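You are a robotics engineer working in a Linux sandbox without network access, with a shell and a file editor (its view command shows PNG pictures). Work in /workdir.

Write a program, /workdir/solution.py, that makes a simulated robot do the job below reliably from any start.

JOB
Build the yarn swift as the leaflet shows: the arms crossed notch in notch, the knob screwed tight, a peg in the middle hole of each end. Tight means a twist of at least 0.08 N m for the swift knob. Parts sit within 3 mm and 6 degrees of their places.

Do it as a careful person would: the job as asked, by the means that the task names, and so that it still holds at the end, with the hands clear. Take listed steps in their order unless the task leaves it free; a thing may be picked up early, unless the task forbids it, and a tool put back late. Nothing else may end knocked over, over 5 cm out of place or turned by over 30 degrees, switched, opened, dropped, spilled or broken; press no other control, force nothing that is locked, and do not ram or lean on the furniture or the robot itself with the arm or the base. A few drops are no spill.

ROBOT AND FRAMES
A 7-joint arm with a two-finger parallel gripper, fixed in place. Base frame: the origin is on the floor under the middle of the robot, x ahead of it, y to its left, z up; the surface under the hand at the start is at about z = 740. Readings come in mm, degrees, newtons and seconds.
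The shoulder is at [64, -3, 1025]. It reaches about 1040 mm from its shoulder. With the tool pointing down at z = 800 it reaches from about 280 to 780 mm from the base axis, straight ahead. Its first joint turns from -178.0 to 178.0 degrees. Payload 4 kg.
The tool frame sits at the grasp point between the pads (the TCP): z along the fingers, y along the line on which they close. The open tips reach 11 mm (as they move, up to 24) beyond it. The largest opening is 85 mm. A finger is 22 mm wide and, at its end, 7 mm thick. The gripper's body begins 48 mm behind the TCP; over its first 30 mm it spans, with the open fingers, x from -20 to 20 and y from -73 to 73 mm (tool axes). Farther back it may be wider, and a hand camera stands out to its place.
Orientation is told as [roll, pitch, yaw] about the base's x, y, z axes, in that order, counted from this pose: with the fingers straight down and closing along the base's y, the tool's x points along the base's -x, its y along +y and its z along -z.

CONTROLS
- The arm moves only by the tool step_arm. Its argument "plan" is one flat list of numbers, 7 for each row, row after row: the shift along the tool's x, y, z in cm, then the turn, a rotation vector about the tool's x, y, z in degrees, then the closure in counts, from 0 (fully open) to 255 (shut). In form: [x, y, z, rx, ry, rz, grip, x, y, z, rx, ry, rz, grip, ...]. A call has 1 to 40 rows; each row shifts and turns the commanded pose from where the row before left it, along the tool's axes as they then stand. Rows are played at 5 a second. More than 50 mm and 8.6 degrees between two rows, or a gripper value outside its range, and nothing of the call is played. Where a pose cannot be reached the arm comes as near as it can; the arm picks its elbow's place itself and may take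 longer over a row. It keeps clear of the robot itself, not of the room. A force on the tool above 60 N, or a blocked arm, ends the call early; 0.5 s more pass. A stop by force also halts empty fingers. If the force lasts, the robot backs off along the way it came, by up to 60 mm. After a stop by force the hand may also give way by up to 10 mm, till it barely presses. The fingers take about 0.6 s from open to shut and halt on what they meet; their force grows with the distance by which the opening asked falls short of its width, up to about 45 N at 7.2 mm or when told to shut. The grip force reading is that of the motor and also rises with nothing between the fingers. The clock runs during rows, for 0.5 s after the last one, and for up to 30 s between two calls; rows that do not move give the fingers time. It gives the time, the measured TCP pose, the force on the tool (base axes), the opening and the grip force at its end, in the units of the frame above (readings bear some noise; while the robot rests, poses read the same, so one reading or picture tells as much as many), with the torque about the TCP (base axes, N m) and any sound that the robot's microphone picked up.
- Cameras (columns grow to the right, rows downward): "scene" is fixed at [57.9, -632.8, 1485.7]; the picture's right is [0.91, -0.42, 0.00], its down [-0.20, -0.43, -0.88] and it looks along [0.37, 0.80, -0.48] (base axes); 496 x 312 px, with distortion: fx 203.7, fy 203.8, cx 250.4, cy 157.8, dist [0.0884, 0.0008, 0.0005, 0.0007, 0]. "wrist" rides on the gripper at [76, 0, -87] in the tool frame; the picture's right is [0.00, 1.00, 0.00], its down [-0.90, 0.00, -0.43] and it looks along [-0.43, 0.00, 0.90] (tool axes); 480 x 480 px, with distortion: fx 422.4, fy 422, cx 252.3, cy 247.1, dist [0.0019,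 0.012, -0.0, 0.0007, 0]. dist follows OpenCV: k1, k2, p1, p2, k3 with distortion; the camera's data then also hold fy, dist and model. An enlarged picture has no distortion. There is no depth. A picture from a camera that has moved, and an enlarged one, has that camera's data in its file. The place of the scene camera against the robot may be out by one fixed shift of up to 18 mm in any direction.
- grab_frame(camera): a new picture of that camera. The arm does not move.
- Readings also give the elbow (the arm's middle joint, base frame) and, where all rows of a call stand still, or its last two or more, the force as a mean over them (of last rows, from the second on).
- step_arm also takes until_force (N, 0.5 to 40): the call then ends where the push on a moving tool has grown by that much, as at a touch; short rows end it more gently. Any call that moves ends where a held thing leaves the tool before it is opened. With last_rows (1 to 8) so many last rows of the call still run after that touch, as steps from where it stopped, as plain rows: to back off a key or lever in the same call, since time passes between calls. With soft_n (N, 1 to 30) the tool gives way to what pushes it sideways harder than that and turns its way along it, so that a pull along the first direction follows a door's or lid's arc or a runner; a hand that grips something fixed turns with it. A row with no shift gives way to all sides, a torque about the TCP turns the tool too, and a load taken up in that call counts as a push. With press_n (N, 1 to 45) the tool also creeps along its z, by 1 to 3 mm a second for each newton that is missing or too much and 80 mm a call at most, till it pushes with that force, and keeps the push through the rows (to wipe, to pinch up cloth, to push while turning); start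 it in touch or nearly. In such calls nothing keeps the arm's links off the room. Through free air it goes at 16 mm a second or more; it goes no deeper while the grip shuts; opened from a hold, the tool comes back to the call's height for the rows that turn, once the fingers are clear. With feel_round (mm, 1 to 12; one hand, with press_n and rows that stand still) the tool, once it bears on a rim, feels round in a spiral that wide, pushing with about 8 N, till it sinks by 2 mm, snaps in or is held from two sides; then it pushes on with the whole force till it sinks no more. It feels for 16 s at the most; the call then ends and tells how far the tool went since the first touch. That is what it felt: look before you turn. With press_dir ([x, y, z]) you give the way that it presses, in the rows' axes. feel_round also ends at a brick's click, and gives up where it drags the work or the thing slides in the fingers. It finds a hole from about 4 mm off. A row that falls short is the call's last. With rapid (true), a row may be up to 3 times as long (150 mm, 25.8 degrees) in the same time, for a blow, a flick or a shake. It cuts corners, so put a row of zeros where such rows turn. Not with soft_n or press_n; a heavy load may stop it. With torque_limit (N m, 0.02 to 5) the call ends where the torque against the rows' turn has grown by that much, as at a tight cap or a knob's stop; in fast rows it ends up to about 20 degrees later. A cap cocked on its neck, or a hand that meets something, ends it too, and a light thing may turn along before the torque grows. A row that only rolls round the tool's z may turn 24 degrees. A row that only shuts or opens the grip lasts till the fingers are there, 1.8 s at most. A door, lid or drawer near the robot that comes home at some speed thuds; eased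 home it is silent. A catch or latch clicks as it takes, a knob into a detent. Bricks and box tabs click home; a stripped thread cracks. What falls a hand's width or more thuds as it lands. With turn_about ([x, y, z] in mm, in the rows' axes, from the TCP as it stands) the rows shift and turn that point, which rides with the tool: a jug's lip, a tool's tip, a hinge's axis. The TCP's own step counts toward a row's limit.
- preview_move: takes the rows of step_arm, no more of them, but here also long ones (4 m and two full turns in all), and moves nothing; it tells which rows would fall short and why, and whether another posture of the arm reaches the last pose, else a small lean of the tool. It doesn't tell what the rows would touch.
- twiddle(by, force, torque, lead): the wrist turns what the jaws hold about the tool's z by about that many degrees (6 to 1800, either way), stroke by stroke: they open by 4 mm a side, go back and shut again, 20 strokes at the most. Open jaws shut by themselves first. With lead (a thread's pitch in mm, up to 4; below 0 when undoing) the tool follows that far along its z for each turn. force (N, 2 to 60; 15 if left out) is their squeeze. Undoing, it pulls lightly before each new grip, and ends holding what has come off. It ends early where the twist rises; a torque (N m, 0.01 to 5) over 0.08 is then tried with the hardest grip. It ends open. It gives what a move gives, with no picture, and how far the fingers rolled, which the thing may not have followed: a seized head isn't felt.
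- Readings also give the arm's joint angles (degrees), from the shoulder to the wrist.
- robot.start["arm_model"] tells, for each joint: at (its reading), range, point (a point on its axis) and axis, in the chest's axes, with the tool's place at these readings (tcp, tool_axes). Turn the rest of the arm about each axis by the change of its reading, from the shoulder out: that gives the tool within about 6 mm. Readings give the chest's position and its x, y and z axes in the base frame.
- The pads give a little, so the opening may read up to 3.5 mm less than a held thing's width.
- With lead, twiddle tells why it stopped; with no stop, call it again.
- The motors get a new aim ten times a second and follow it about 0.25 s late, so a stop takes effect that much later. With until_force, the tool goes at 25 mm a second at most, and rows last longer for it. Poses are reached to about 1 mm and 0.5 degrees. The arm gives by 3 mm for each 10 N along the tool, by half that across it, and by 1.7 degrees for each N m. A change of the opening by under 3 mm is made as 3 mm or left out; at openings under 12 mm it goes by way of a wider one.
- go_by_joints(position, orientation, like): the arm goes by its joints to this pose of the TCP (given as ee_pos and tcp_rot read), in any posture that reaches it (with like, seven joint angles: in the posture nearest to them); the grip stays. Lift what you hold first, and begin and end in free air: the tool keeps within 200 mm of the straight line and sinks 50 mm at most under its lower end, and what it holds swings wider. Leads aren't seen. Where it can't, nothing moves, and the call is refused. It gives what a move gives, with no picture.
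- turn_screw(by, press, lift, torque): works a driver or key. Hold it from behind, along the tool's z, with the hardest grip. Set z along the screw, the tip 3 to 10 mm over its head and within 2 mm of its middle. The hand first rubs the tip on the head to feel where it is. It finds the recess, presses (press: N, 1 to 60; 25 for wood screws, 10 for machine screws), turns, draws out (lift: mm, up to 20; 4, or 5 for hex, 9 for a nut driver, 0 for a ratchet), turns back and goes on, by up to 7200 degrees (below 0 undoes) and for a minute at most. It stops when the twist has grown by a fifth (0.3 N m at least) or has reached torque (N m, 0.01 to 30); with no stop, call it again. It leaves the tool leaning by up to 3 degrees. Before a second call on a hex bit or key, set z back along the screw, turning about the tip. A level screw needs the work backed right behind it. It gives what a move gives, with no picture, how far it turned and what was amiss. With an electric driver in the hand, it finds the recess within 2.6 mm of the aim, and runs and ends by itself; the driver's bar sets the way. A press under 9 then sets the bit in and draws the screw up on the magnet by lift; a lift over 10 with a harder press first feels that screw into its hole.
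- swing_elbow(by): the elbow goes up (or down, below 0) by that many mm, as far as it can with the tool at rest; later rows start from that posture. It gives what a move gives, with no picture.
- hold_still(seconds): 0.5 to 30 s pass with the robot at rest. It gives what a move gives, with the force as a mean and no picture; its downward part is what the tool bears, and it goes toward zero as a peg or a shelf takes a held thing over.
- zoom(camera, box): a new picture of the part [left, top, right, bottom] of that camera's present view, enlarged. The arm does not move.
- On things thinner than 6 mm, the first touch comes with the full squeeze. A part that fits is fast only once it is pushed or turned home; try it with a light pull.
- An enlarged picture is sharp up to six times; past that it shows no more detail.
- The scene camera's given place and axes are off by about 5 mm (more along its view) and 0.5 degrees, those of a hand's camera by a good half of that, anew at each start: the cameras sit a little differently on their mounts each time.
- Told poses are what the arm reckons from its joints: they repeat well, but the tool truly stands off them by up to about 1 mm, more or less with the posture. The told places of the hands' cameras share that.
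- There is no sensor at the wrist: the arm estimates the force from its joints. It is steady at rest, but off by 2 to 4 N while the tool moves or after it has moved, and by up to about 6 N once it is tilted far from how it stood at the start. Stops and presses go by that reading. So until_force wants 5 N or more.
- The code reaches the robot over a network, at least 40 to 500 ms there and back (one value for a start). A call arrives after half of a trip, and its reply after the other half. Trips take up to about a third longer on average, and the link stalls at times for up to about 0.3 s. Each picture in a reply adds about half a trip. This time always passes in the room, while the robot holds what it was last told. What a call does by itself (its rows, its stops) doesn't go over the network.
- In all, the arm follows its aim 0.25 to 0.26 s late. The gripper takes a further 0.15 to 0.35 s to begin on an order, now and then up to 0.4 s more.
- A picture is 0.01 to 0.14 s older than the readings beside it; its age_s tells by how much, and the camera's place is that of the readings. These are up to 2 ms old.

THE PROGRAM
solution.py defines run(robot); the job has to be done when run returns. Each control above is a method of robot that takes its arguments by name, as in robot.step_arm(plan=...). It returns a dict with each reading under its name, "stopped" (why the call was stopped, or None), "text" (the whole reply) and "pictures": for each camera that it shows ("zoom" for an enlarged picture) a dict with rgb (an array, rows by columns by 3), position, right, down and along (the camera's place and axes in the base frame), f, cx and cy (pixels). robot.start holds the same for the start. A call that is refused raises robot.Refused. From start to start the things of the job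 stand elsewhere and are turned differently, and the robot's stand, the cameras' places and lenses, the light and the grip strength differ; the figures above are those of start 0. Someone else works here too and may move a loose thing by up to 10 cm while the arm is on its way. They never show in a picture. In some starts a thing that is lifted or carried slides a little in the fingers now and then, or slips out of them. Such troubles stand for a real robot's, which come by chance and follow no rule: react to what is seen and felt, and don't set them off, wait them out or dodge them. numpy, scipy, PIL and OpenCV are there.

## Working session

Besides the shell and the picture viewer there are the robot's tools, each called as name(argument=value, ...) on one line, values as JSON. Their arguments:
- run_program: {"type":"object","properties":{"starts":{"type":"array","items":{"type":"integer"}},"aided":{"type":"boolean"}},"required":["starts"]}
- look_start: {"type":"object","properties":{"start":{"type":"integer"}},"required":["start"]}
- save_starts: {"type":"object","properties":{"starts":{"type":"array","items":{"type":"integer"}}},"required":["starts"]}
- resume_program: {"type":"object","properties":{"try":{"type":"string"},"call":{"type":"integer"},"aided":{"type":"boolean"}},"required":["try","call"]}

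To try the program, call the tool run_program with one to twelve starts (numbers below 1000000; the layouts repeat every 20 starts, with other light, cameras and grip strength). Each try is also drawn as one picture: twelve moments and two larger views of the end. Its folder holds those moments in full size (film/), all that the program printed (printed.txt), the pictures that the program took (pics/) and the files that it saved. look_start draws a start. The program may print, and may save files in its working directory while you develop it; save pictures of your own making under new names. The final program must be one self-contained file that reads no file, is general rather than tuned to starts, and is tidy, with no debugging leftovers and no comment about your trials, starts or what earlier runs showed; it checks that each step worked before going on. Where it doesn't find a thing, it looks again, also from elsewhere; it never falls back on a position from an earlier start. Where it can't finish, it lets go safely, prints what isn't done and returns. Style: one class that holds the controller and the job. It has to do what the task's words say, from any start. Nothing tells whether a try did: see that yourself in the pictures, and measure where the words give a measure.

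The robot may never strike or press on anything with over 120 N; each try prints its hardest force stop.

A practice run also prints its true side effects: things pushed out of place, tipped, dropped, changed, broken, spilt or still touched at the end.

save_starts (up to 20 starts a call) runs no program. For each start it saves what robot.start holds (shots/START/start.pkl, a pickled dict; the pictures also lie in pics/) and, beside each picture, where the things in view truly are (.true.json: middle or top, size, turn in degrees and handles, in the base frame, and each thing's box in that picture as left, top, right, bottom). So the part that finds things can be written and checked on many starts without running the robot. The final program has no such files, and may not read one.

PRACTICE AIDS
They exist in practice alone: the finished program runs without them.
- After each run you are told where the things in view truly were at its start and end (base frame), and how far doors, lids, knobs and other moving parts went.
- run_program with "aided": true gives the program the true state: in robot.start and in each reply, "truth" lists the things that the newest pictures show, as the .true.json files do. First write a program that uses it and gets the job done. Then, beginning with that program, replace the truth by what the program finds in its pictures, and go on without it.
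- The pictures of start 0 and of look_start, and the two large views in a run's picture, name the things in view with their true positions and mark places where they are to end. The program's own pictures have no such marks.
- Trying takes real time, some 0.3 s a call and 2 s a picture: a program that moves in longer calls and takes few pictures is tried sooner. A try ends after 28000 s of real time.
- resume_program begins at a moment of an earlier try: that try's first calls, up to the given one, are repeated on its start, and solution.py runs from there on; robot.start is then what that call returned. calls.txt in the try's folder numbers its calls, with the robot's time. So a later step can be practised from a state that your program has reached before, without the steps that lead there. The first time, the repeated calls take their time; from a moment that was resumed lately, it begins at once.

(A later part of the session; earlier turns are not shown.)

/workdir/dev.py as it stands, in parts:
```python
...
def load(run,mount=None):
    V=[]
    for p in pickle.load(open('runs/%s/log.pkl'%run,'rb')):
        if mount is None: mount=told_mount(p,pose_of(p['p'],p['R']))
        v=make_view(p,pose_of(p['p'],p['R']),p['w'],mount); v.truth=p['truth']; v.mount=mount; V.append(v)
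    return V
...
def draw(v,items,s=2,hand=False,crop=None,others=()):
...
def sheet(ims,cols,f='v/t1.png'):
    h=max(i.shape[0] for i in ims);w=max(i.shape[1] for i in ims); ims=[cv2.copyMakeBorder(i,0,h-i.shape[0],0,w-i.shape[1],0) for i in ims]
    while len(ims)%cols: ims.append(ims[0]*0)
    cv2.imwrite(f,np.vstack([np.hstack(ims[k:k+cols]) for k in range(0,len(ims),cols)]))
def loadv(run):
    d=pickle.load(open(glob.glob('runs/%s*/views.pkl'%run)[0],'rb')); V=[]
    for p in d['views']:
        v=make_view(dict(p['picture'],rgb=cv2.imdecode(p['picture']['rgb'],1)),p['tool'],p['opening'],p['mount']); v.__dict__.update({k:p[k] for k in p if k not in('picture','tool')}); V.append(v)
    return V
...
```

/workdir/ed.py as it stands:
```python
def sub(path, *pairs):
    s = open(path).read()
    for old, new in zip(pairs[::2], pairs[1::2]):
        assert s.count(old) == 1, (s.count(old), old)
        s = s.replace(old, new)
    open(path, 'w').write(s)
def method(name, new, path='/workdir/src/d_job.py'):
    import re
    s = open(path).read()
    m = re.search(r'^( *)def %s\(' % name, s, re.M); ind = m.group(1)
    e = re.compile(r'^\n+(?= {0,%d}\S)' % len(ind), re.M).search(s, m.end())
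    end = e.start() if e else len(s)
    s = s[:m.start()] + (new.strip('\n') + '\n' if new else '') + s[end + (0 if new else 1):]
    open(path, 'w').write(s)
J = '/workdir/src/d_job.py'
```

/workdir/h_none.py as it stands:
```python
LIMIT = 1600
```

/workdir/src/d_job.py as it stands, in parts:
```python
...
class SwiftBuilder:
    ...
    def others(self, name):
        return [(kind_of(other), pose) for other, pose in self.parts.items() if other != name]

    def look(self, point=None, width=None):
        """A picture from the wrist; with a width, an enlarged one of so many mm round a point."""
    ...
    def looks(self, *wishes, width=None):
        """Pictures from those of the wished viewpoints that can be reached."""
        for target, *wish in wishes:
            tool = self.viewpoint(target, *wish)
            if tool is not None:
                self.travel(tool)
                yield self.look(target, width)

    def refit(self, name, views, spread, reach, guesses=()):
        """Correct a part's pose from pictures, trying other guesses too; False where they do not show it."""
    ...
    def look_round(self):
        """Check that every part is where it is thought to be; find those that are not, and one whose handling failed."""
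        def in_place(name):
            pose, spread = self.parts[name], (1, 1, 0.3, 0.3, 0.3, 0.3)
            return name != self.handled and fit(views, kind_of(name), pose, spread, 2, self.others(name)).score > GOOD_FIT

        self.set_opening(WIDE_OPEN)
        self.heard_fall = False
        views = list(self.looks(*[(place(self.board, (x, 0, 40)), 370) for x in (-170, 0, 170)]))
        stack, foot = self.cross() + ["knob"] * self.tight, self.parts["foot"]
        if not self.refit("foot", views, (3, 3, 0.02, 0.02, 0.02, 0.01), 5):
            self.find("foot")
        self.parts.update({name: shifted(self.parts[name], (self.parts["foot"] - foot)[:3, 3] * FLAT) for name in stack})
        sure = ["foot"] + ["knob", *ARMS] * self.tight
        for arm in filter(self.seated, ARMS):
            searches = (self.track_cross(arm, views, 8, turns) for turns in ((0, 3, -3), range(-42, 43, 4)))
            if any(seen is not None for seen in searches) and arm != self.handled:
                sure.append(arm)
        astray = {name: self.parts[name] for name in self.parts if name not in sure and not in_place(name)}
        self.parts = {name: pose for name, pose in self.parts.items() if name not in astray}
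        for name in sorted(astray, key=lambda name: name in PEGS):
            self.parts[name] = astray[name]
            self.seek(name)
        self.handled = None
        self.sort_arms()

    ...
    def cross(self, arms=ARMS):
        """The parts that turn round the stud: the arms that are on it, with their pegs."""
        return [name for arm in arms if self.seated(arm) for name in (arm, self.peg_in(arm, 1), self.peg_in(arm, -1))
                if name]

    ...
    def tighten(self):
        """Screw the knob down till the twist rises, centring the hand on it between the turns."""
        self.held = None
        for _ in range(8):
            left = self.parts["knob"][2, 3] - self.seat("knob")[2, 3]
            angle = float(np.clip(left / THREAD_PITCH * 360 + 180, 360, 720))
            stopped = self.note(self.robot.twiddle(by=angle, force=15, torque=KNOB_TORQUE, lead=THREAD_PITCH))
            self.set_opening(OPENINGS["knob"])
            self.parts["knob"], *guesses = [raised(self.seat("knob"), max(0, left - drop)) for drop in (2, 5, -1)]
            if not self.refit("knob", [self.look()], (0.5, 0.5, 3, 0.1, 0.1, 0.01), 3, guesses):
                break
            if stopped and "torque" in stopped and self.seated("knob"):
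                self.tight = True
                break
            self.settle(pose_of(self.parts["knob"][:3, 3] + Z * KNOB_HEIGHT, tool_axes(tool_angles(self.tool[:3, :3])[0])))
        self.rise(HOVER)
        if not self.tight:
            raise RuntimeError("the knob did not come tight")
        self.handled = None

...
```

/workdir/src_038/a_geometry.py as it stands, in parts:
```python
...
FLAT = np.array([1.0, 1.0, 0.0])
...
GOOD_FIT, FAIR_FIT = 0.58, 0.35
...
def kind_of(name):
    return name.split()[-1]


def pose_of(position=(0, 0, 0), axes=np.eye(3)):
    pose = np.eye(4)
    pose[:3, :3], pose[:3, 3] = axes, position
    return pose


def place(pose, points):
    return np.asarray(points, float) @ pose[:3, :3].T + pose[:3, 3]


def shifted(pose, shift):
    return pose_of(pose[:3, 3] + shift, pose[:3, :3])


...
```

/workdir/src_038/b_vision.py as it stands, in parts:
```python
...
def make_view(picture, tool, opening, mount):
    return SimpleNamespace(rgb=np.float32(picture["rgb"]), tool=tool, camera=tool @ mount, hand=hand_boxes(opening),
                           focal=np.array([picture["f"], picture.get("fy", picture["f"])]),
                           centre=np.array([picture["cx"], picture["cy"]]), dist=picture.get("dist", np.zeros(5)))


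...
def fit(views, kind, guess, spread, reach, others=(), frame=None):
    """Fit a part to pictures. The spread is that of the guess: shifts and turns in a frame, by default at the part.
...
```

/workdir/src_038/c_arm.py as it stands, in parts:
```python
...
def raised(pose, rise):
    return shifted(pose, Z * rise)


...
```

```bash
cd /workdir && cat debug.py && cat mkstate.py && ls h_*.py
```

```text
# ================================================================ development wrapper
import pickle as _pk, time as _tm, traceback as _tb
np.set_printoptions(precision=2, suppress=True, linewidth=220)
_out = open('log.txt', 'w'); _views = []; _st = {'depth': 0, 'clock': 0, 'truth': None, 'n': 0}
def _log(*a): print('%6.1f' % _st['clock'], ' ' * _st['depth'], *a, file=_out, flush=True)
def _fmt(x):
    if isinstance(x, np.ndarray) and x.shape == (4, 4): return '<%s|%s>' % (' '.join('%.1f' % v for v in x[:3, 3]), ' '.join('%.1f' % v for v in tool_angles(x[:3, :3])))
    if isinstance(x, (str, int, float, bool, np.bool_)) or x is None: return str(x)
    return '.'
def _part(p): return '%s ax %s h %.1f' % (p[:3, 3], p[:3, 2] * 57.3, heading(p[:3, 0]))
def _truth(name, p):
    k = kind_of(name); m = place(p, MIDDLES[k])
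    T = [t for t in _st['truth'] or [] if 'swift ' + k == t['name']]
    if not T: return ''
    t = min(T, key=lambda t: norm(m - t['centre']) + (5 * abs(t['tilt'] - tilt_of(p)) / 180))
    return 'err %s tilt %s yaw %s' % ((m - t['centre']).round(1), t['tilt'], t['yaw'])
def _wrap(n):
    f = getattr(SwiftBuilder, n)
    def g(self, *a, **k):
        _log(n, *[_fmt(x) for x in a]); _st['depth'] += 1
        try: r = f(self, *a, **k)
        except Exception as e:
            _st['depth'] -= 1
            if not getattr(e, '_seen', 0): _log('!!', n, repr(e), '' if isinstance(e, (RuntimeError,)) else _tb.format_exc()); e._seen = 1
            raise
        _st['depth'] -= 1
        if n in ('feel_to', 'settle'): _log('  =', r, difference(self.tool, a[0]), 'F', self.force)
        elif n == 'check_hold': _log('  in hand', self.in_hand[:3, 3], self.in_hand[:3, 2] * 57.3, 'sc %.2f' % _st['fit'].score, 'w', self.opening, _truth(self.held, self.parts[self.held]))
        elif n == 'calibrate_camera': _log('  mount', self.mount[:3, 3], self.floor)
        elif n in ('confirm', 'refit'): _log('  =', r, 'sc %.2f n %.0f' % (_st['fit'].score, _st['fit'].amount), *([_part(self.parts[a[0]]), _truth(a[0], self.parts[a[0]])] if a[0] in self.parts else []))
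        elif n == 'sight_hole':
            u = unit((r - self.parts[a[0]][:3, 3]) * FLAT); d = self.parts[self.held][:3, 3] - r
            _log('  PEG rel r %.2f t %.2f z %.2f mouth z %.2f sc %.2f' % (d @ u, d @ np.cross(Z, u), d[2], r[2] - self.floor - 58, _st['fit'].score), [min(t['tilt'], 180 - t['tilt']) for t in _st['truth'] or [] if t['name'] == 'swift arm'])
        elif r is not None: _log('  =', _fmt(r))
        return r
    setattr(SwiftBuilder, n, g)
for _n in ('survey find confirm find_pegs calibrate_camera look_round grasp plan lift release put_down park fit_arm fit_knob fit_peg start_thread tighten '
           'sight_hole insert_peg uncover turn_cross take feel_to settle check_hold refit unwind let_go').split() + globals().get('MORE', []):
    if hasattr(SwiftBuilder, _n): _wrap(_n)
_fit = fit
def fit(*a, **k):
    r = _fit(*a, **k); _st['fit'] = r; return r
_rough = SwiftBuilder.rough_fits
def _r(self, name, views, guesses):
    r = _rough(self, name, views, guesses)
    if r: _st['fit'] = r[0]; _log('rough', name, len(views), ' '.join('%.2f' % f.score for f in r[:4]), _part(r[0].pose))
    return r
SwiftBuilder.rough_fits = _r
_note = SwiftBuilder.note
def _n2(self, reply):
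    _st['clock'] = reply.get('clock', 0); _st['truth'] = reply.get('truth') or _st['truth']
    if reply.get('stopped') or reply.get('heard'): _log('STOP', (reply.get('stopped') or '').split(';')[0], reply.get('heard'), reply['ee_pos'], reply['ft_force'], reply.get('fingers rolled', ''))
    if _st['clock'] > globals().get('LIMIT', 1500): raise SystemError('too long')
    return _note(self, reply)
SwiftBuilder.note = _n2
def _look(self, point=None, width=None):
    if width is None: d = self.robot.grab_frame(camera='wrist'); p = d['pictures']['wrist']
    else:
        whole = make_view(self.robot.start["pictures"]["wrist"], self.tool, self.opening, self.mount)
        d = self.robot.zoom(camera='wrist', box=box_round(whole, point, width)); p = d['pictures']['zoom']
    _st['truth'] = d.get('truth') or _st['truth']
    _views.append(dict(picture=dict(p, rgb=cv2.imencode('.png', np.uint8(p['rgb']))[1]), tool=self.tool, opening=self.opening, mount=self.mount, parts=dict(self.parts), held=self.held,
                       in_hand=self.in_hand, truth=_st['truth'], floor=self.floor, board=self.board, block=self.block, tight=self.tight, clock=_st['clock']))
    _log('LOOK', len(_views) - 1, _fmt(self.tool), width or '')
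    return make_view(p, self.tool, self.opening, self.mount)
SwiftBuilder.look = _look
def run(robot):
    try:
        if 'STATE' in globals():
            import base64
            S = _pk.loads(base64.b64decode(STATE)); st = robot.start
            st['arm_model'] = S.pop('model'); st['chest position'] = S.pop('chest')
            st['pictures'] = robot.grab_frame(camera='wrist')['pictures']
            b = SwiftBuilder(robot); b.__dict__.update(S); b.surveyed = b.calibrated = True
            b.asked = 0 if b.held else b.opening; b.note(st)
        else: b = SwiftBuilder(robot)
        if 'HOOK' in globals() and HOOK(b): return
        b.run()
    except Exception: _log(_tb.format_exc()); print('CRASH')
    finally:
        _pk.dump(dict(views=_views, model=robot.start['arm_model'], chest=robot.start['chest position']), open('views.pkl', 'wb')); _log('cpu', _tm.process_time())
import sys,pickle,glob,base64
d=pickle.load(open(glob.glob('runs/%s*/views.pkl'%sys.argv[1])[0],'rb')); v=d['views'][int(sys.argv[2])]
S={k:v[k] for k in 'parts held in_hand mount floor board block tight home'.split() if k in v}; S.update(model=d['model'],chest=d['chest'])
open('state.py','w').write('STATE = %r\n'%base64.b64encode(pickle.dumps(S)))
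print(v['clock']); [print(l.strip()) for l in open(glob.glob('runs/%s*/calls.txt'%sys.argv[1])[0]) if abs(float(l.split()[1])-v['clock'])<4]
h_none.py
h_servo.py
h_x.py
```

```bash
cd /workdir && sed -n 340,425p runs/038_start3/log.txt | cut -c1-200
```

```text
 336.3    feel_to <571.6 303.1 799.9|-150.0 -0.0 -0.0>
 338.3      = True [-0.63 -0.79  0.29 -0.24 -0.27 -0.  ] F [-0.5, -0.9, -0.1]
 338.3    LOOK 53 <571.0 302.3 800.2|-150.0 0.1 0.3> 
 338.3    check_hold .
 338.3      in hand [-0.68  0.08 26.75] [  0.5    0.32 -57.3 ] sc 0.88 w 29.5 err [-0.4 -0.2  0.5] tilt 0 yaw -86.0
 338.3   start_thread
 342.5    LOOK 54 <503.6 416.0 873.4|-104.8 0.2 0.2> 
 342.5    check_hold .
 342.5      in hand [-0.71  0.07 26.82] [  0.52   0.35 -57.3 ] sc 0.86 w 29.5 err [-0.3 -0.6 -0.4] tilt 0 yaw -41.0
 342.5    refit foot . . 3
 342.5      = True sc 0.79 n 51 [515.72 459.09 749.06] ax [ 0.   0.  57.3] h -0.0 err [0.7 0.1 0.1] tilt 0 yaw -45.0
 342.5    refit lower arm . . 3
 342.5      = True sc 0.95 n 16 [515.39 459.2  798.06] ax [-0.   0.  57.3] h 151.7 err [-0.6  0.2  0.1] tilt 0 yaw -28.0
 342.5    refit upper arm . . 3
 342.5      = True sc 0.78 n 40 [516.4  459.1  798.06] ax [ -0.   -0.  -57.3] h 63.8 err [0.4 0.1 0.1] tilt 180 yaw -116.0
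 345.1    settle <515.8 459.8 849.9|-104.8 0.0 0.0> .
 352.4      = None [ 0.16  0.1   0.32  0.    0.   -0.05] F [0.2, -1.0, -0.1]
 352.4    feel_to <515.8 459.8 843.9|-104.8 0.0 0.0> 1 6
 354.7     STOP stopped in row 8: the force on the tool changed by as much as was asked None [516.0, 459.7, 846.3] [-0.7, -1.0, 0.6] 
 356.1      = True [ 0.06  0.    0.42  0.    0.   -0.05] F [-0.6, -0.1, 0.6]
 369.1     = True
 369.1   tighten
 428.9    LOOK 55 <515.7 459.1 835.8|95.2 -0.2 0.2> 
 428.9    refit knob . . 3
 428.9      = True sc 0.69 n 70 [515.24 460.7  810.6 ] ax [-0.2  -0.54 57.3 ] h -99.5 err [-0.8  1.6 -2.4] tilt 0 yaw 42.0
 428.9    settle <515.2 460.7 836.6|95.2 0.0 0.0>
 431.5      = None [ 0.16 -0.1   0.1  -0.19 -0.12 -0.  ] F [1.6, 1.0, 0.6]
 487.9    LOOK 56 <515.4 459.3 835.6|-169.4 0.1 0.5> 
 487.9    refit knob . . 3
 487.9      = False sc 0.44 n 70 [515.24 460.7  810.6 ] ax [-0.2  -0.54 57.3 ] h -99.5 err [-0.8  1.6 -0.4] tilt 0 yaw 134.0
 489.6   !! tighten RuntimeError('the knob did not come tight') 
 489.6  let_go
 490.4   unwind
 496.4  look_round
 499.6   LOOK 57 <381.5 555.4 1050.6|-120.2 24.9 0.2> 
 502.5   LOOK 58 <495.5 438.4 1051.4|-134.7 24.9 -0.3> 
 505.4   LOOK 59 <610.5 323.3 1050.6|-149.8 24.8 -0.1> 
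 505.4   refit foot . . 5
 505.4     = True sc 0.65 n 74 [515.25 460.98 749.06] ax [ 0.   0.  57.3] h -0.0 err [-0.7  2.   0.1] tilt 0 yaw -45.0
 505.4   find knob
 509.6    LOOK 60 <495.1 441.2 1101.0|-134.8 25.1 -0.1> 
 509.6    rough knob 1 0.91 0.90 0.85 [515.61 459.58 807.42] ax [ 0.11 -0.27 57.3 ] h 0.0
 509.6    rough knob 1 0.92 [515.67 459.85 808.47] ax [ 0.03 -1.14 57.29] h -99.5
 509.6    confirm knob .
 512.2     LOOK 61 <494.8 439.1 1034.1|-134.8 25.1 -0.1> 110
 515.5     LOOK 62 <485.5 348.0 1001.9|-104.6 49.9 0.1> 110
 515.5     rough knob 2 0.89 [515.67 459.04 810.36] ax [-0.23 -0.66 57.3 ] h -99.5
 515.5     rough knob 2 0.92 0.87 [515.7  459.08 809.96] ax [-0.46 -0.91 57.29] h -99.3
 515.5      = True sc 0.92 n 132 [515.7  459.08 809.96] ax [-0.46 -0.91 57.29] h -99.3 err [-0.4 -0.1 -1. ] tilt 0 yaw 134.0
 515.5  fit_knob
 515.5   take knob .
 515.5    grasp knob .
 515.5     plan knob .
 515.5       = .
 521.0     LOOK 63 <514.9 460.4 905.5|-135.1 -0.1 0.0> 
 521.0     refit knob . . 4
 521.0       = True sc 0.76 n 66 [516.   459.   809.94] ax [ 0.01 -0.01 57.3 ] h 0.0 err [-0.  -0.  -1.1] tilt 0 yaw 134.0
 521.0     feel_to <516.0 459.0 841.9|-135.0 -0.0 -0.0>
 524.6       = True [-0.3   0.8  -0.17 -0.15  0.13 -0.1 ] F [1.8, -1.3, 0.4]
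 524.6     LOOK 64 <515.7 459.8 841.7|-135.1 -0.2 0.0> 
 524.6     refit knob . . 4
 524.6       = True sc 0.86 n 66 [515.6  458.83 809.88] ax [ 0.01 -0.   57.3 ] h -0.0 err [-0.4 -0.2 -1.1] tilt 0 yaw 134.0
 524.6     settle <515.6 458.8 835.8|-135.0 -0.0 -0.0> .
 528.1       = None [-0.2  -0.03 -0.02 -0.07  0.06 -0.1 ] F [0.4, 0.2, 0.6]
 529.8      = True
 529.8   tighten
 564.4    LOOK 65 <515.0 459.8 835.6|167.5 0.1 0.2> 
 564.4    refit knob . . 3
 564.4      = True sc 0.85 n 66 [515.49 458.8  808.84] ax [ 0.   0.  57.3] h -0.0 err [-0.5 -0.2 -0.2] tilt 0 yaw 77.0
 564.4    settle <515.5 458.8 834.8|167.5 0.0 0.0>
 565.6      = None [-0.19 -0.3  -0.14 -0.22 -0.05  0.  ] F [-0.2, -1.1, 1.5]
 582.1    STOP the twist at the wrist rose to the torque asked for None [515.8, 459.0, 834.3] [0.7, -1.4, -0.1] 88.0
 582.1    LOOK 66 <515.8 459.0 834.3|106.7 0.1 0.0> 
 582.1    refit knob . . 3
 582.1      = True sc 0.84 n 66 [515.58 458.85 808.54] ax [ 0.01  0.   57.3 ] h -0.0 err [ 0.6 -0.1 -0.5] tilt 0 yaw -39.0
 583.8  turn_cross -17.206930919090553
 590.6   feel_to <478.4 384.7 815.1|-116.2 0.0 0.0>
 594.4     = True [-0.13 -0.2  -0.26  0.09 -0.04  0.18] F [0.8, -1.3, 0.9]
 602.9   LOOK 67 <457.0 399.9 885.0|-134.6 -0.3 -0.2> 
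 602.9    = True
 602.9  fit_peg upper arm 1
 602.9   take third peg .
 602.9    grasp third peg .
 602.9     plan third peg .
 602.9       = .
 607.8     LOOK 68 <345.3 635.3 892.1|-104.9 20.0 -0.1> 
```

```bash
cd /workdir && cat > t.py <<'E'
from dev import *
V=loadv('038_start3')
vs=V[57:60]; P=vs[0].parts
oth=[(kind_of(n),p) for n,p in P.items() if n!='foot']
print(P['foot'][:3,3],[t['centre'] for t in vs[-1].truth if 'foot' in t['name']])
for reach in (2,3,5):
    f=fit(vs,'foot',P['foot'],(3,3,.02,.02,.02,.01),reach,oth); print(reach,f.pose[:3,3],f.score,f.amount)
    for v in vs:
        f=fit([v],'foot',P['foot'],(3,3,.02,.02,.02,.01),reach,oth); print('   ',f.pose[:3,3],f.score,f.amount)
ims=[draw(v,[('foot',P['foot'])],s=3,crop=(P['foot'][:3,3]+Z*20,280),others=oth) for v in vs]
sheet(ims,3)
for i in (55,56,65,66):
    v=V[i]; P=v.parts; oth=[(kind_of(n),p) for n,p in P.items() if n!='knob']
    seat=pose_of(P['foot'][:3,3]*FLAT+Z*(v.floor+60))
    print(i,[np.array(t['centre'])-13*Z for t in v.truth if 'knob' in t['name']])
    for sp in (.3,.5,1,2):
      for g in (P['knob'],shifted(seat,Z*2),shifted(seat,Z*5),shifted(seat,[0,2,2])):
        f=fit([v],'knob',g,(sp,sp,3,.1,.1,.01),3,oth); print('   ',sp,g[:3,3],f.pose[:3,3],'%.2f'%f.score)
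E
python t.py
```

```text
[515.72 459.09 749.06] [[516.0, 459.0, 785.0]]
2 [515.5  459.37 749.06] 0.6250221307130862 74.09999999999997
    [514.98 457.19 749.06] 0.8202618398807769 18.000000000000004
    [515.55 459.34 749.06] 0.9070927533331666 31.499999999999993
    [515.7  461.25 749.06] 0.8858169520190811 23.999999999999996
3 [515.51 459.37 749.06] 0.6249730872163468 74.09999999999997
    [514.98 457.19 749.06] 0.8199235372036769 18.000000000000004
    [515.55 459.34 749.06] 0.9068894700255017 31.499999999999993
    [515.7  461.24 749.06] 0.8835912147638756 23.999999999999996
5 [515.25 460.98 749.06] 0.6542551055366821 74.39999999999998
    [514.98 457.19 749.06] 0.8198565525311934 18.000000000000004
    [515.55 459.34 749.06] 0.9069275996493288 31.499999999999993
    [515.7  461.24 749.06] 0.879757405760945 23.999999999999996
55 [array([516., 459., 813.])]
    0.3 [515.21 460.9  811.08] [515.24 460.7  810.6 ] 0.69
    0.3 [515.72 459.09 811.06] [515.6  459.   813.04] 0.87
    0.3 [515.72 459.09 814.06] [515.6  458.98 813.08] 0.87
    0.3 [515.72 461.09 811.06] [515.7  461.08 811.1 ] 0.57
    0.5 [515.21 460.9  811.08] [515.34 460.37 810.91] 0.74
    0.5 [515.72 459.09 811.06] [515.58 458.95 813.1 ] 0.87
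    0.5 [515.72 459.09 814.06] [515.59 458.92 813.15] 0.87
    0.5 [515.72 461.09 811.06] [515.38 460.37 810.76] 0.73
    1 [515.21 460.9  811.08] [515.44 459.87 811.61] 0.82
    1 [515.72 459.09 811.06] [515.57 458.91 813.15] 0.87
    1 [515.72 459.09 814.06] [515.58 458.86 813.22] 0.87
    1 [515.72 461.09 811.06] [515.42 459.91 811.37] 0.80
    2 [515.21 460.9  811.08] [515.46 459.62 811.98] 0.83
    2 [515.72 459.09 811.06] [515.57 458.89 813.17] 0.87
    2 [515.72 459.09 814.06] [515.58 458.84 813.25] 0.87
    2 [515.72 461.09 811.06] [515.45 459.27 812.54] 0.86
56 [array([516., 459., 811.])]
    0.3 [515.24 460.7  810.6 ] [515.23 460.58 810.9 ] 0.44
    0.3 [515.72 459.09 811.06] [515.74 459.07 810.78] 0.89
    0.3 [515.72 459.09 814.06] [515.76 459.07 810.8 ] 0.90
    0.3 [515.72 461.09 811.06] [515.75 461.   811.32] 0.39
    0.5 [515.24 460.7  810.6 ] [515.63 459.37 810.67] 0.85
    0.5 [515.72 459.09 811.06] [515.74 459.07 810.78] 0.89
    0.5 [515.72 459.09 814.06] [515.77 459.07 810.82] 0.89
    0.5 [515.72 461.09 811.06] [515.86 459.42 811.05] 0.85
    1 [515.24 460.7  810.6 ] [515.71 459.22 810.7 ] 0.88
    1 [515.72 459.09 811.06] [515.73 459.06 810.76] 0.89
    1 [515.72 459.09 814.06] [515.79 459.07 810.85] 0.88
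    1 [515.72 461.09 811.06] [515.75 459.14 810.81] 0.89
    2 [515.24 460.7  810.6 ] [515.71 459.18 810.67] 0.88
    2 [515.72 459.09 811.06] [515.73 459.07 810.76] 0.89
    2 [515.72 459.09 814.06] [515.8  459.07 810.86] 0.88
    2 [515.72 461.09 811.06] [515.74 459.08 810.79] 0.90
65 [array([516., 459., 809.])]
    0.3 [515.6  458.83 809.88] [515.49 458.8  808.84] 0.85
    0.3 [515.25 460.98 811.06] [515.29 460.83 809.09] 0.51
    0.3 [515.25 460.98 814.06] [515.28 461.01 812.89] 0.33
    0.3 [515.25 462.98 811.06] [515.23 462.86 809.42] 0.34
    0.5 [515.6  458.83 809.88] [515.35 458.81 808.69] 0.87
    0.5 [515.25 460.98 811.06] [515.06 459.55 808.35] 0.80
    0.5 [515.25 460.98 814.06] [515.3  461.01 812.91] 0.33
    0.5 [515.25 462.98 811.06] [515.31 462.8  808.95] 0.35
    1 [515.6  458.83 809.88] [515.13 458.85 808.44] 0.88
    1 [515.25 460.98 811.06] [515.01 459.16 808.15] 0.87
    1 [515.25 460.98 814.06] [515.2  459.43 812.85] 0.39
    1 [515.25 462.98 811.06] [515.55 462.57 809.31] 0.37
    2 [515.6  458.83 809.88] [515.02 458.89 808.3 ] 0.88
    2 [515.25 460.98 811.06] [515.01 458.91 808.28] 0.88
    2 [515.25 460.98 814.06] [516.01 458.98 810.07] 0.81
    2 [515.25 462.98 811.06] [515.86 462.43 809.71] 0.37
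66 [array([515., 459., 809.])]
    0.3 [515.49 458.8  808.84] [515.58 458.85 808.54] 0.84
    0.3 [515.25 460.98 811.06] [515.26 460.87 806.42] 0.62
    0.3 [515.25 460.98 814.06] [515.22 460.96 813.76] 0.23
    0.3 [515.25 462.98 811.06] [515.18 462.96 810.04] 0.26
    0.5 [515.49 458.8  808.84] [515.6  458.93 808.44] 0.85
    0.5 [515.25 460.98 811.06] [515.18 460.3  806.47] 0.74
    0.5 [515.25 460.98 814.06] [515.18 460.92 813.81] 0.24
    0.5 [515.25 462.98 811.06] [515.14 462.95 810.01] 0.25
    1 [515.49 458.8  808.84] [515.59 459.06 808.27] 0.85
    1 [515.25 460.98 811.06] [515.43 459.61 807.51] 0.82
    1 [515.25 460.98 814.06] [514.97 460.71 814.23] 0.25
    1 [515.25 462.98 811.06] [515.11 462.92 810.  ] 0.25
    2 [515.49 458.8  808.84] [515.54 459.17 808.14] 0.84
    2 [515.25 460.98 811.06] [515.52 459.24 808.09] 0.84
    2 [515.25 460.98 814.06] [515.17 459.65 814.9 ] 0.26
    2 [515.25 462.98 811.06] [515.12 462.88 810.06] 0.24
```

View /workdir/v/t1.png

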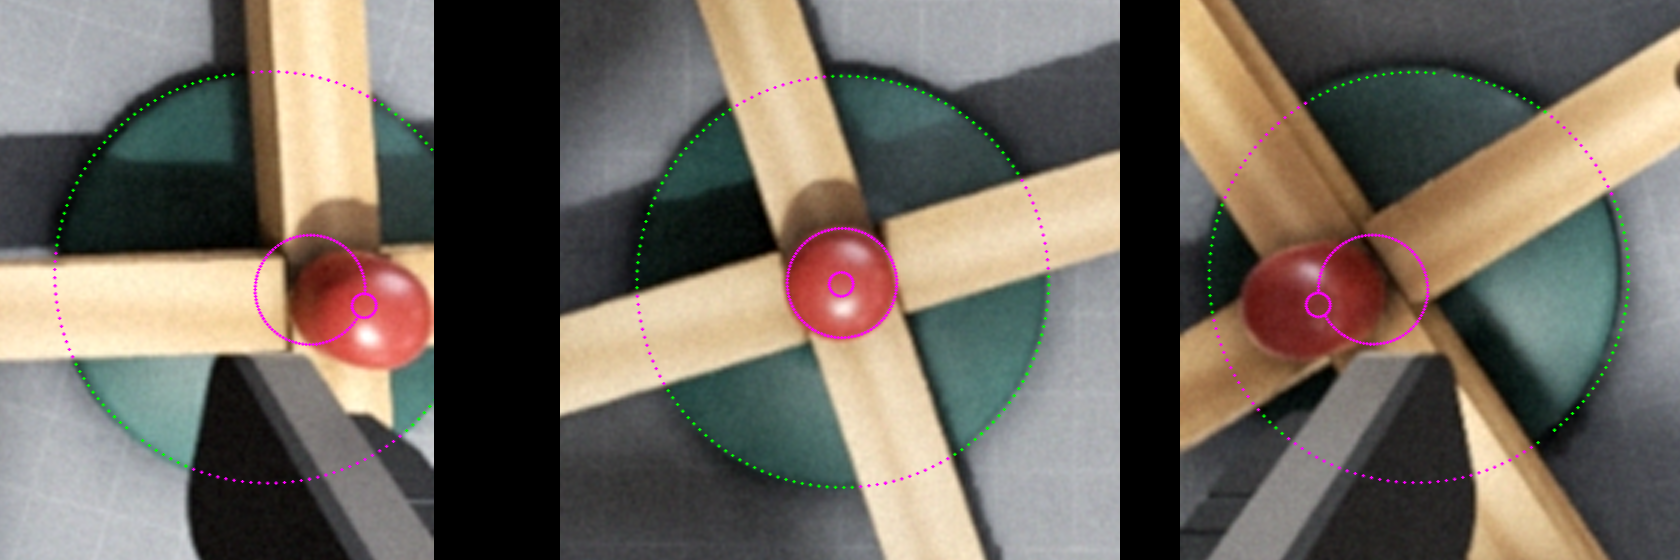

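```bash
cd /workdir && cat > t.py <<'E'
from dev import *
for run in '038_start3 038_start8 038_start1 038_start4 038_start9 038_start10 036_start2 036_start6'.split():
    d=glob.glob('runs/%s/views.pkl'%run)
    V=loadv(run+'/../'+run) if 0 else None
    import dev
    dd=pickle.load(open(d[0],'rb')); V=[]
    for p in dd['views'][-3:]:
        v=make_view(dict(p['picture'],rgb=cv2.imdecode(p['picture']['rgb'],1)),p['tool'],p['opening'],p['mount']); v.parts=p['parts']; V.append(v)
    P=V[0].parts; print(run)
    for n in P:
        oth=[(kind_of(m),p) for m,p in P.items() if m!=n]; k=kind_of(n)
        sp=(1,1,.05,1.5,1.5,3) if k=='arm' else (1,1,.3,.3,.3,.3)
        j=fit(V,k,P[n],sp,8 if k=='arm' else 2,oth)
        s=[fit([v],k,P[n],(1.5,1.5)+sp[2:],8 if k=='arm' else 3,oth) for v in V]
        print('  %-11s joint %.2f |'%(n,j.score),' '.join('%.2f/%3.0f/%.1f'%(f.score,f.amount,norm((f.pose-P[n])[:3,3])) for f in s),'| mean %.2f'%(sum(f.score*f.amount for f in s)/max(1,sum(f.amount for f in s))))
E
python t.py
```

```text
038_start3
  foot        joint 0.67 | 0.46/ 21/0.3 0.94/ 32/1.6 0.87/ 27/0.2 | mean 0.79
  lower arm   joint 0.87 | 0.92/ 87/1.8 0.96/107/1.3 0.94/ 88/1.1 | mean 0.94
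  upper arm   joint 0.84 | 0.95/ 35/2.0 0.94/108/0.8 0.96/ 82/0.1 | mean 0.95
  first peg   joint 0.43 | 0.58/119/1.1 0.75/119/1.9 0.00/  0/0.0 | mean 0.67
  second peg  joint 0.81 | 0.96/  7/1.8 0.92/ 77/1.1 0.98/  8/0.5 | mean 0.93
  third peg   joint 0.89 | 0.00/  0/0.0 0.89/111/0.9 0.96/ 31/0.4 | mean 0.90
  fourth peg  joint 0.74 | 0.00/  0/0.0 0.82/ 65/1.1 0.78/118/1.7 | mean 0.80
  knob        joint 0.72 | 0.81/ 48/0.9 0.87/ 53/0.5 0.75/ 58/0.4 | mean 0.81
038_start8
  foot        joint 0.68 | 0.87/ 19/2.2 0.97/ 32/1.1 0.87/ 23/1.9 | mean 0.91
  lower arm   joint 0.75 | 0.93/ 86/1.4 0.96/107/0.3 0.96/ 86/1.2 | mean 0.95
  upper arm   joint 0.81 | 0.95/ 36/1.6 0.96/108/0.7 0.97/ 65/1.6 | mean 0.96
  first peg   joint 0.77 | 0.00/  0/0.0 0.91/ 69/1.0 0.86/127/0.9 | mean 0.88
  second peg  joint 0.85 | 0.95/ 15/1.8 0.92/ 78/0.9 0.00/  0/0.0 | mean 0.92
  third peg   joint 0.59 | 0.81/119/0.8 0.74/130/0.5 0.00/  0/0.0 | mean 0.77
  fourth peg  joint 0.90 | 0.00/  0/0.0 0.90/107/0.4 0.00/  0/0.0 | mean 0.90
  knob        joint 0.67 | 0.90/ 46/1.3 0.93/ 53/0.5 0.95/ 33/2.2 | mean 0.92
038_start1
  foot        joint 0.75 | 0.88/ 18/2.0 0.97/ 32/1.1 0.88/ 24/1.3 | mean 0.92
  lower arm   joint 0.87 | 0.93/ 85/1.6 0.95/108/1.3 0.97/ 82/1.1 | mean 0.95
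  upper arm   joint 0.85 | 0.98/ 37/1.1 0.95/109/1.1 0.97/ 59/1.6 | mean 0.96
  first peg   joint 0.77 | 0.00/  0/0.0 0.86/ 73/0.9 0.76/117/0.9 | mean 0.80
  second peg  joint 0.83 | 1.00/ 11/1.2 0.91/ 84/0.7 0.00/  0/0.0 | mean 0.92
  third peg   joint 0.86 | 0.75/ 21/1.4 0.85/118/1.1 0.00/  0/0.0 | mean 0.84
  fourth peg  joint 0.70 | 0.81/113/1.2 0.83/131/1.1 0.00/  0/0.0 | mean 0.82
  knob        joint 0.78 | 0.89/ 47/1.3 0.96/ 53/0.6 0.00/  0/0.0 | mean 0.93
038_start4
  foot        joint 0.83 | 0.90/ 17/1.0 0.91/ 32/0.1 0.93/ 23/0.9 | mean 0.92
  lower arm   joint 0.97 | 0.95/ 85/0.5 0.98/108/0.4 0.98/ 81/0.5 | mean 0.97
  upper arm   joint 0.96 | 0.97/ 69/0.6 0.95/109/0.4 0.98/ 49/0.5 | mean 0.96
  first peg   joint 0.86 | 0.00/  0/0.0 0.91/ 82/0.4 0.84/126/0.6 | mean 0.86
  second peg  joint 0.94 | 0.00/  0/0.0 0.94/101/0.2 0.00/  0/0.0 | mean 0.94
  third peg   joint 0.89 | 0.89/ 39/1.3 0.89/126/0.8 0.00/  0/0.0 | mean 0.89
  fourth peg  joint 0.89 | 0.91/114/0.4 0.89/145/0.7 0.00/  0/0.0 | mean 0.90
  knob        joint 0.86 | 0.80/ 45/0.2 0.92/ 53/0.3 0.00/  0/0.0 | mean 0.86
038_start9
  foot        joint 0.82 | 0.86/ 18/1.4 0.97/ 32/0.4 0.88/ 24/0.8 | mean 0.92
  lower arm   joint 0.91 | 0.93/ 84/1.0 0.96/107/0.6 0.98/ 81/0.4 | mean 0.96
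  upper arm   joint 0.92 | 0.97/ 24/1.3 0.95/107/0.5 0.98/ 64/0.7 | mean 0.97
  first peg   joint 0.87 | 0.99/  9/1.6 0.97/ 53/0.8 0.00/  0/0.0 | mean 0.97
  second peg  joint 0.82 | 0.00/  0/0.0 0.94/ 60/0.9 0.84/116/0.2 | mean 0.88
  third peg   joint 0.73 | 0.83/114/1.1 0.75/138/0.6 0.00/  0/0.0 | mean 0.79
  fourth peg  joint 0.89 | 0.90/ 13/1.6 0.90/111/0.7 0.00/  0/0.0 | mean 0.90
  knob        joint 0.80 | 0.84/ 45/0.9 0.92/ 53/0.3 0.83/ 19/0.9 | mean 0.87
038_start10
  foot        joint 0.86 | 0.84/ 19/0.7 0.96/ 31/0.4 0.88/ 22/0.7 | mean 0.90
  lower arm   joint 0.97 | 0.94/ 87/0.7 0.98/108/0.6 0.99/ 81/0.4 | mean 0.97
  first peg   joint 0.93 | 0.00/  0/0.0 0.93/ 99/0.6 0.00/  0/0.0 | mean 0.93
  second peg  joint 0.84 | 0.91/108/0.7 0.79/145/0.9 0.00/  0/0.0 | mean 0.84
  third peg   joint 0.87 | 0.86/ 31/0.6 0.88/130/0.7 0.00/  0/0.0 | mean 0.88
  fourth peg  joint 0.88 | 0.00/  0/0.0 0.86/ 78/0.4 0.89/115/0.4 | mean 0.88
  knob        joint 0.87 | 0.83/ 45/0.4 0.91/ 53/0.2 0.00/  0/0.0 | mean 0.88
  upper arm   joint 0.95 | 0.98/ 70/0.4 0.95/108/0.7 0.97/ 47/0.5 | mean 0.96
036_start2
  foot        joint 0.76 | 0.77/ 18/1.7 0.93/ 32/0.9 0.87/ 24/1.0 | mean 0.87
  lower arm   joint 0.88 | 0.90/ 85/0.6 0.92/107/0.4 0.94/ 84/0.4 | mean 0.92
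  upper arm   joint 0.88 | 0.95/ 27/1.3 0.93/108/0.7 0.95/ 66/1.2 | mean 0.94
  first peg   joint 0.86 | 0.86/ 18/0.7 0.86/ 74/0.5 0.00/  0/0.0 | mean 0.86
  second peg  joint 0.76 | 0.00/  0/0.0 0.81/ 79/1.4 0.78/125/0.4 | mean 0.79
  third peg   joint 0.79 | 0.88/116/0.5 0.81/127/0.6 0.00/  0/0.0 | mean 0.84
  fourth peg  joint 0.86 | 0.00/  0/0.0 0.85/116/0.5 0.00/  0/0.0 | mean 0.85
  knob        joint 0.74 | 0.83/ 47/1.4 0.89/ 53/0.4 0.81/ 26/1.9 | mean 0.85
036_start6
  foot        joint 0.80 | 0.88/ 19/0.9 0.98/ 31/0.1 0.90/ 22/1.2 | mean 0.93
  lower arm   joint 0.96 | 0.98/ 84/0.5 0.99/106/0.2 0.99/ 81/0.6 | mean 0.99
  upper arm   joint 0.93 | 0.98/ 73/1.0 0.97/110/0.3 0.98/ 47/0.5 | mean 0.98
  first peg   joint 0.97 | 0.00/  0/0.0 0.97/ 98/0.3 0.00/  0/0.0 | mean 0.97
  second peg  joint 0.86 | 0.84/108/0.3 0.89/145/0.6 0.00/  0/0.0 | mean 0.87
  third peg   joint 0.89 | 0.00/  0/0.0 0.93/ 98/0.1 0.92/130/0.7 | mean 0.92
  fourth peg  joint 0.79 | 0.80/ 20/1.1 0.82/141/0.4 0.00/  0/0.0 | mean 0.82
  knob        joint 0.86 | 0.87/ 44/0.9 0.89/ 53/0.2 0.00/  0/0.0 | mean 0.88
```

```bash
cd /workdir && python - <<'E'
from ed import *
sub(J,'''            self.parts["knob"], *guesses = [raised(self.seat("knob"), max(0, left - drop)) for drop in (2, 5, -1)]
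            if not self.refit("knob", [self.look()], (0.5, 0.5, 3, 0.1, 0.1, 0.01), 3, guesses):
''','''            guesses = [raised(self.seat("knob"), max(0, left - drop)) for drop in (0, 2.5, 5)]
            if not self.refit("knob", [self.look()], (1, 1, 3, 0.1, 0.1, 0.01), 3, guesses):
''',
'''        def in_place(name):
            pose, spread = self.parts[name], (1, 1, 0.3, 0.3, 0.3, 0.3)
            return name != self.handled and fit(views, kind_of(name), pose, spread, 2, self.others(name)).score > GOOD_FIT
''','''        def in_place(name):
            spread = (1.5, 1.5, 0.3, 0.3, 0.3, 0.3)
            fits = [fit([view], kind_of(name), self.parts[name], spread, 3, self.others(name)) for view in views]
            return name != self.handled and sum(found.amount * (found.score - GOOD_FIT) for found in fits) > 0
''',
'''        views = list(self.looks(*[(place(self.board, (x, 0, 40)), 370) for x in (-170, 0, 170)]))
        stack, foot = self.cross() + ["knob"] * self.tight, self.parts["foot"]
        if not self.refit("foot", views, (3, 3, 0.02, 0.02, 0.02, 0.01), 5):
''','''        views = list(self.looks(*[(place(self.board, (x, 0, 40)), 370) for x in (0, -170, 170)]))
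        stack, foot = self.cross() + ["knob"] * self.tight, self.parts["foot"]
        if not self.refit("foot", views[:1], (3, 3, 0.02, 0.02, 0.02, 0.01), 5):
''')
E
./build.sh h_none.py; grep -n "def find" src/d_job.py; awk 'length>120{print FILENAME": "FNR": "length}' src/*.py
```

```text
364:    def find(self, name, near=None):
394:    def find_pegs(self):
src/a_geometry.py: 273: 126
src/b_vision.py: 133: 121
src/b_vision.py: 142: 123
src/b_vision.py: 174: 121
src/b_vision.py: 255: 121
src/d_job.py: 22: 129
src/d_job.py: 167: 121
src/d_job.py: 173: 121
src/d_job.py: 304: 125
src/d_job.py: 315: 125
src/d_job.py: 417: 121
src/d_job.py: 433: 125
src/d_job.py: 458: 121
src/d_job.py: 470: 121
src/d_job.py: 578: 122
src/d_job.py: 710: 125
src/d_job.py: 714: 121
src/d_job.py: 730: 122
src/d_job.py: 733: 128
src/d_job.py: 734: 123
src/d_job.py: 839: 123
src/d_job.py: 909: 121
```

run_program(starts=[0,5,7,11,12,13], aided=true)

```text
start 0: the program ran to its end; ended at 632 s after 325 calls; force stops 0; side effects: none; picture: runs/039_start0/film.png
truly, at the start (base frame, mm): swift arm middle [501.0, 162.0, 758.0], turned -45.0 degrees; swift arm middle [542.0, 202.0, 758.0], turned -45.0 degrees; swift peg middle [402.0, 410.0, 802.0], turned -45.0 degrees; swift peg middle [360.0, 452.0, 802.0], turned -45.0 degrees; swift peg middle [452.0, 459.0, 802.0], turned -45.0 degrees; swift peg middle [409.0, 502.0, 802.0], turned -45.0 degrees; swift knob middle [800.0, 159.0, 762.0], turned -144.0 degrees; yarn swift project board middle [597.0, 258.0, 752.0], turned -45.0 degrees
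truly, at the end (base frame, mm): swift arm middle [622.0, 283.0, 798.0], turned -45.0 degrees; swift arm middle [622.0, 283.0, 798.0], turned 46.0 degrees; swift peg middle [516.0, 389.0, 845.0], turned -76.0 degrees; swift peg middle [517.0, 175.0, 845.0], turned -150.0 degrees; swift peg middle [727.0, 390.0, 845.0], turned -75.0 degrees; swift peg middle [728.0, 177.0, 845.0], turned -59.0 degrees; swift knob middle [622.0, 282.0, 822.0], turned -103.0 degrees; yarn swift project board middle [597.0, 258.0, 752.0], turned -45.0 degrees; swift foot middle [622.0, 282.0, 785.0], turned -45.0 degrees
The swift is built.

start 5: the program ran to its end; ended at 632 s after 355 calls; force stops 0; side effects: none; picture: runs/039_start5/film.png
truly, at the start (base frame, mm): swift arm middle [466.0, 268.0, 758.0], turned -45.0 degrees; swift arm middle [506.0, 309.0, 758.0], turned -45.0 degrees; swift peg middle [367.0, 516.0, 802.0], turned -45.0 degrees; swift peg middle [324.0, 558.0, 802.0], turned -45.0 degrees; swift peg middle [416.0, 565.0, 802.0], turned -45.0 degrees; swift peg middle [374.0, 608.0, 802.0], turned -45.0 degrees; swift knob middle [797.0, 313.0, 762.0], turned 57.0 degrees
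truly, at the end (base frame, mm): swift arm middle [587.0, 389.0, 798.0], turned -45.0 degrees; swift arm middle [587.0, 389.0, 798.0], turned 45.0 degrees; swift peg middle [693.0, 283.0, 845.0], turned -76.0 degrees; swift peg middle [482.0, 282.0, 845.0], turned -149.0 degrees; swift peg middle [692.0, 496.0, 845.0], turned -77.0 degrees; swift peg middle [480.0, 495.0, 845.0], turned -60.0 degrees; swift knob middle [586.0, 389.0, 822.0], turned -83.0 degrees; yarn swift project board middle [561.0, 364.0, 752.0], turned -45.0 degrees; swift foot middle [586.0, 389.0, 785.0], turned -45.0 degrees
The swift is built.

start 7: the program ran to its end; ended at 795 s after 365 calls; force stops 0; side effects: none; picture: runs/039_start7/film.png
truly, at the start (base frame, mm): swift arm middle [513.0, 116.0, 758.0], turned -43.0 degrees; swift arm middle [542.0, 202.0, 758.0], turned -45.0 degrees; swift peg middle [402.0, 410.0, 802.0], turned -45.0 degrees; swift peg middle [360.0, 452.0, 802.0], turned -45.0 degrees; swift peg middle [452.0, 459.0, 802.0], turned -45.0 degrees; swift peg middle [409.0, 502.0, 802.0], turned -45.0 degrees; swift knob middle [751.0, 61.0, 762.0], turned 90.0 degrees; yarn swift project board middle [597.0, 258.0, 752.0], turned -45.0 degrees; swift foot middle [621.0, 282.0, 785.0], turned -45.0 degrees
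truly, at the end (base frame, mm): swift arm middle [622.0, 282.0, 798.0], turned -45.0 degrees; swift arm middle [622.0, 282.0, 798.0], turned 47.0 degrees; swift peg middle [728.0, 177.0, 845.0], turned -77.0 degrees; swift peg middle [520.0, 172.0, 845.0], turned -95.0 degrees; swift peg middle [724.0, 393.0, 845.0], turned -75.0 degrees; swift peg middle [516.0, 388.0, 845.0], turned -59.0 degrees; swift knob middle [622.0, 282.0, 822.0], turned 150.0 degrees; yarn swift project board middle [597.0, 258.0, 752.0], turned -45.0 degrees; swift foot middle [622.0, 282.0, 785.0], turned -45.0 degrees
Trying again, as the second peg slipped out of the fingers.
The swift is built.

start 11: the program ran to its end; ended at 697 s after 331 calls; force stops 0; side effects: none; picture: runs/039_start11/film.png
truly, at the start (base frame, mm): swift arm middle [466.0, 197.0, 758.0], turned -45.0 degrees; swift arm middle [506.0, 238.0, 758.0], turned -45.0 degrees; swift peg middle [367.0, 445.0, 802.0], turned -45.0 degrees; swift peg middle [324.0, 487.0, 802.0], turned -45.0 degrees; swift peg middle [416.0, 494.0, 802.0], turned -45.0 degrees; swift peg middle [374.0, 537.0, 802.0], turned -45.0 degrees; swift knob middle [726.0, 93.0, 762.0], turned 144.0 degrees; yarn swift project board middle [561.0, 293.0, 752.0], turned -45.0 degrees; swift foot middle [586.0, 318.0, 785.0], turned -45.0 degrees
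truly, at the end (base frame, mm): swift arm middle [586.0, 318.0, 798.0], turned -17.0 degrees; swift arm middle [586.0, 318.0, 798.0], turned 75.0 degrees; swift peg middle [727.0, 320.0, 757.0], turned 74.0 degrees; swift peg middle [324.0, 487.0, 802.0], turned -45.0 degrees; swift peg middle [717.0, 438.0, 748.0], turned -121.0 degrees; swift peg middle [467.0, 232.0, 757.0], turned 70.0 degrees; swift knob middle [586.0, 318.0, 822.0], turned -134.0 degrees; yarn swift project board middle [561.0, 293.0, 752.0], turned -45.0 degrees; swift foot middle [586.0, 318.0, 785.0], turned -45.0 degrees
Trying again, as the fourth peg does not stand in its hole.
Giving up, as the foot is nowhere to be seen.
Not done: the lower arm is not on the stud; the upper arm is not on the stud; the knob is not tight; no peg stands in 4 of the middle holes.

start 12: the program ran to its end; ended at 857 s after 357 calls; force stops 0; side effects: none; picture: runs/039_start12/film.png
truly, at the start (base frame, mm): swift arm middle [395.0, 197.0, 758.0], turned -45.0 degrees; swift arm middle [435.0, 238.0, 758.0], turned -45.0 degrees; swift peg middle [296.0, 445.0, 802.0], turned -45.0 degrees; swift peg middle [254.0, 487.0, 802.0], turned -45.0 degrees; swift peg middle [346.0, 494.0, 802.0], turned -45.0 degrees; swift peg middle [303.0, 537.0, 802.0], turned -45.0 degrees; swift knob middle [734.0, 181.0, 762.0], turned -26.0 degrees; yarn swift project board middle [491.0, 293.0, 752.0], turned -45.0 degrees; swift foot middle [515.0, 318.0, 785.0], turned -45.0 degrees
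truly, at the end (base frame, mm): swift arm middle [515.0, 318.0, 798.0], turned -45.0 degrees; swift arm middle [515.0, 318.0, 798.0], turned 46.0 degrees; swift peg middle [622.0, 212.0, 845.0], turned -77.0 degrees; swift peg middle [410.0, 211.0, 845.0], turned -166.0 degrees; swift peg middle [621.0, 426.0, 845.0], turned -77.0 degrees; swift peg middle [409.0, 424.0, 845.0], turned -59.0 degrees; swift knob middle [515.0, 318.0, 822.0], turned 24.0 degrees; swift foot middle [515.0, 318.0, 785.0], turned -45.0 degrees; yarn swift project board middle [491.0, 293.0, 752.0], turned -45.0 degrees
The swift is built.

start 13: the program ran to its end; ended at 721 s after 352 calls; force stops 0; side effects: none; picture: runs/039_start13/film.png
truly, at the start (base frame, mm): swift arm middle [395.0, 197.0, 758.0], turned -45.0 degrees; swift arm middle [435.0, 238.0, 758.0], turned -45.0 degrees; swift peg middle [296.0, 445.0, 802.0], turned -45.0 degrees; swift peg middle [254.0, 487.0, 802.0], turned -45.0 degrees; swift peg middle [346.0, 494.0, 802.0], turned -45.0 degrees; swift peg middle [303.0, 537.0, 802.0], turned -45.0 degrees; swift knob middle [737.0, 160.0, 762.0], turned -155.0 degrees; swift foot middle [515.0, 318.0, 785.0], turned -45.0 degrees; yarn swift project board middle [491.0, 293.0, 752.0], turned -45.0 degrees
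truly, at the end (base frame, mm): swift arm middle [515.0, 318.0, 798.0], turned -45.0 degrees; swift arm middle [515.0, 318.0, 798.0], turned 45.0 degrees; swift peg middle [576.0, 158.0, 757.0], turned 130.0 degrees; swift peg middle [409.0, 211.0, 845.0], turned 10.0 degrees; swift peg middle [579.0, 489.0, 748.0], turned -155.0 degrees; swift peg middle [468.0, 494.0, 757.0], turned 11.0 degrees; swift knob middle [516.0, 318.0, 822.0], turned -104.0 degrees; swift foot middle [516.0, 318.0, 785.0], turned -45.0 degrees; yarn swift project board middle [491.0, 293.0, 752.0], turned -45.0 degrees
Trying again, as something was heard to fall.
Giving up, as the fourth peg is out of the hand's reach.
Not done: no peg stands in 3 of the middle holes.
```

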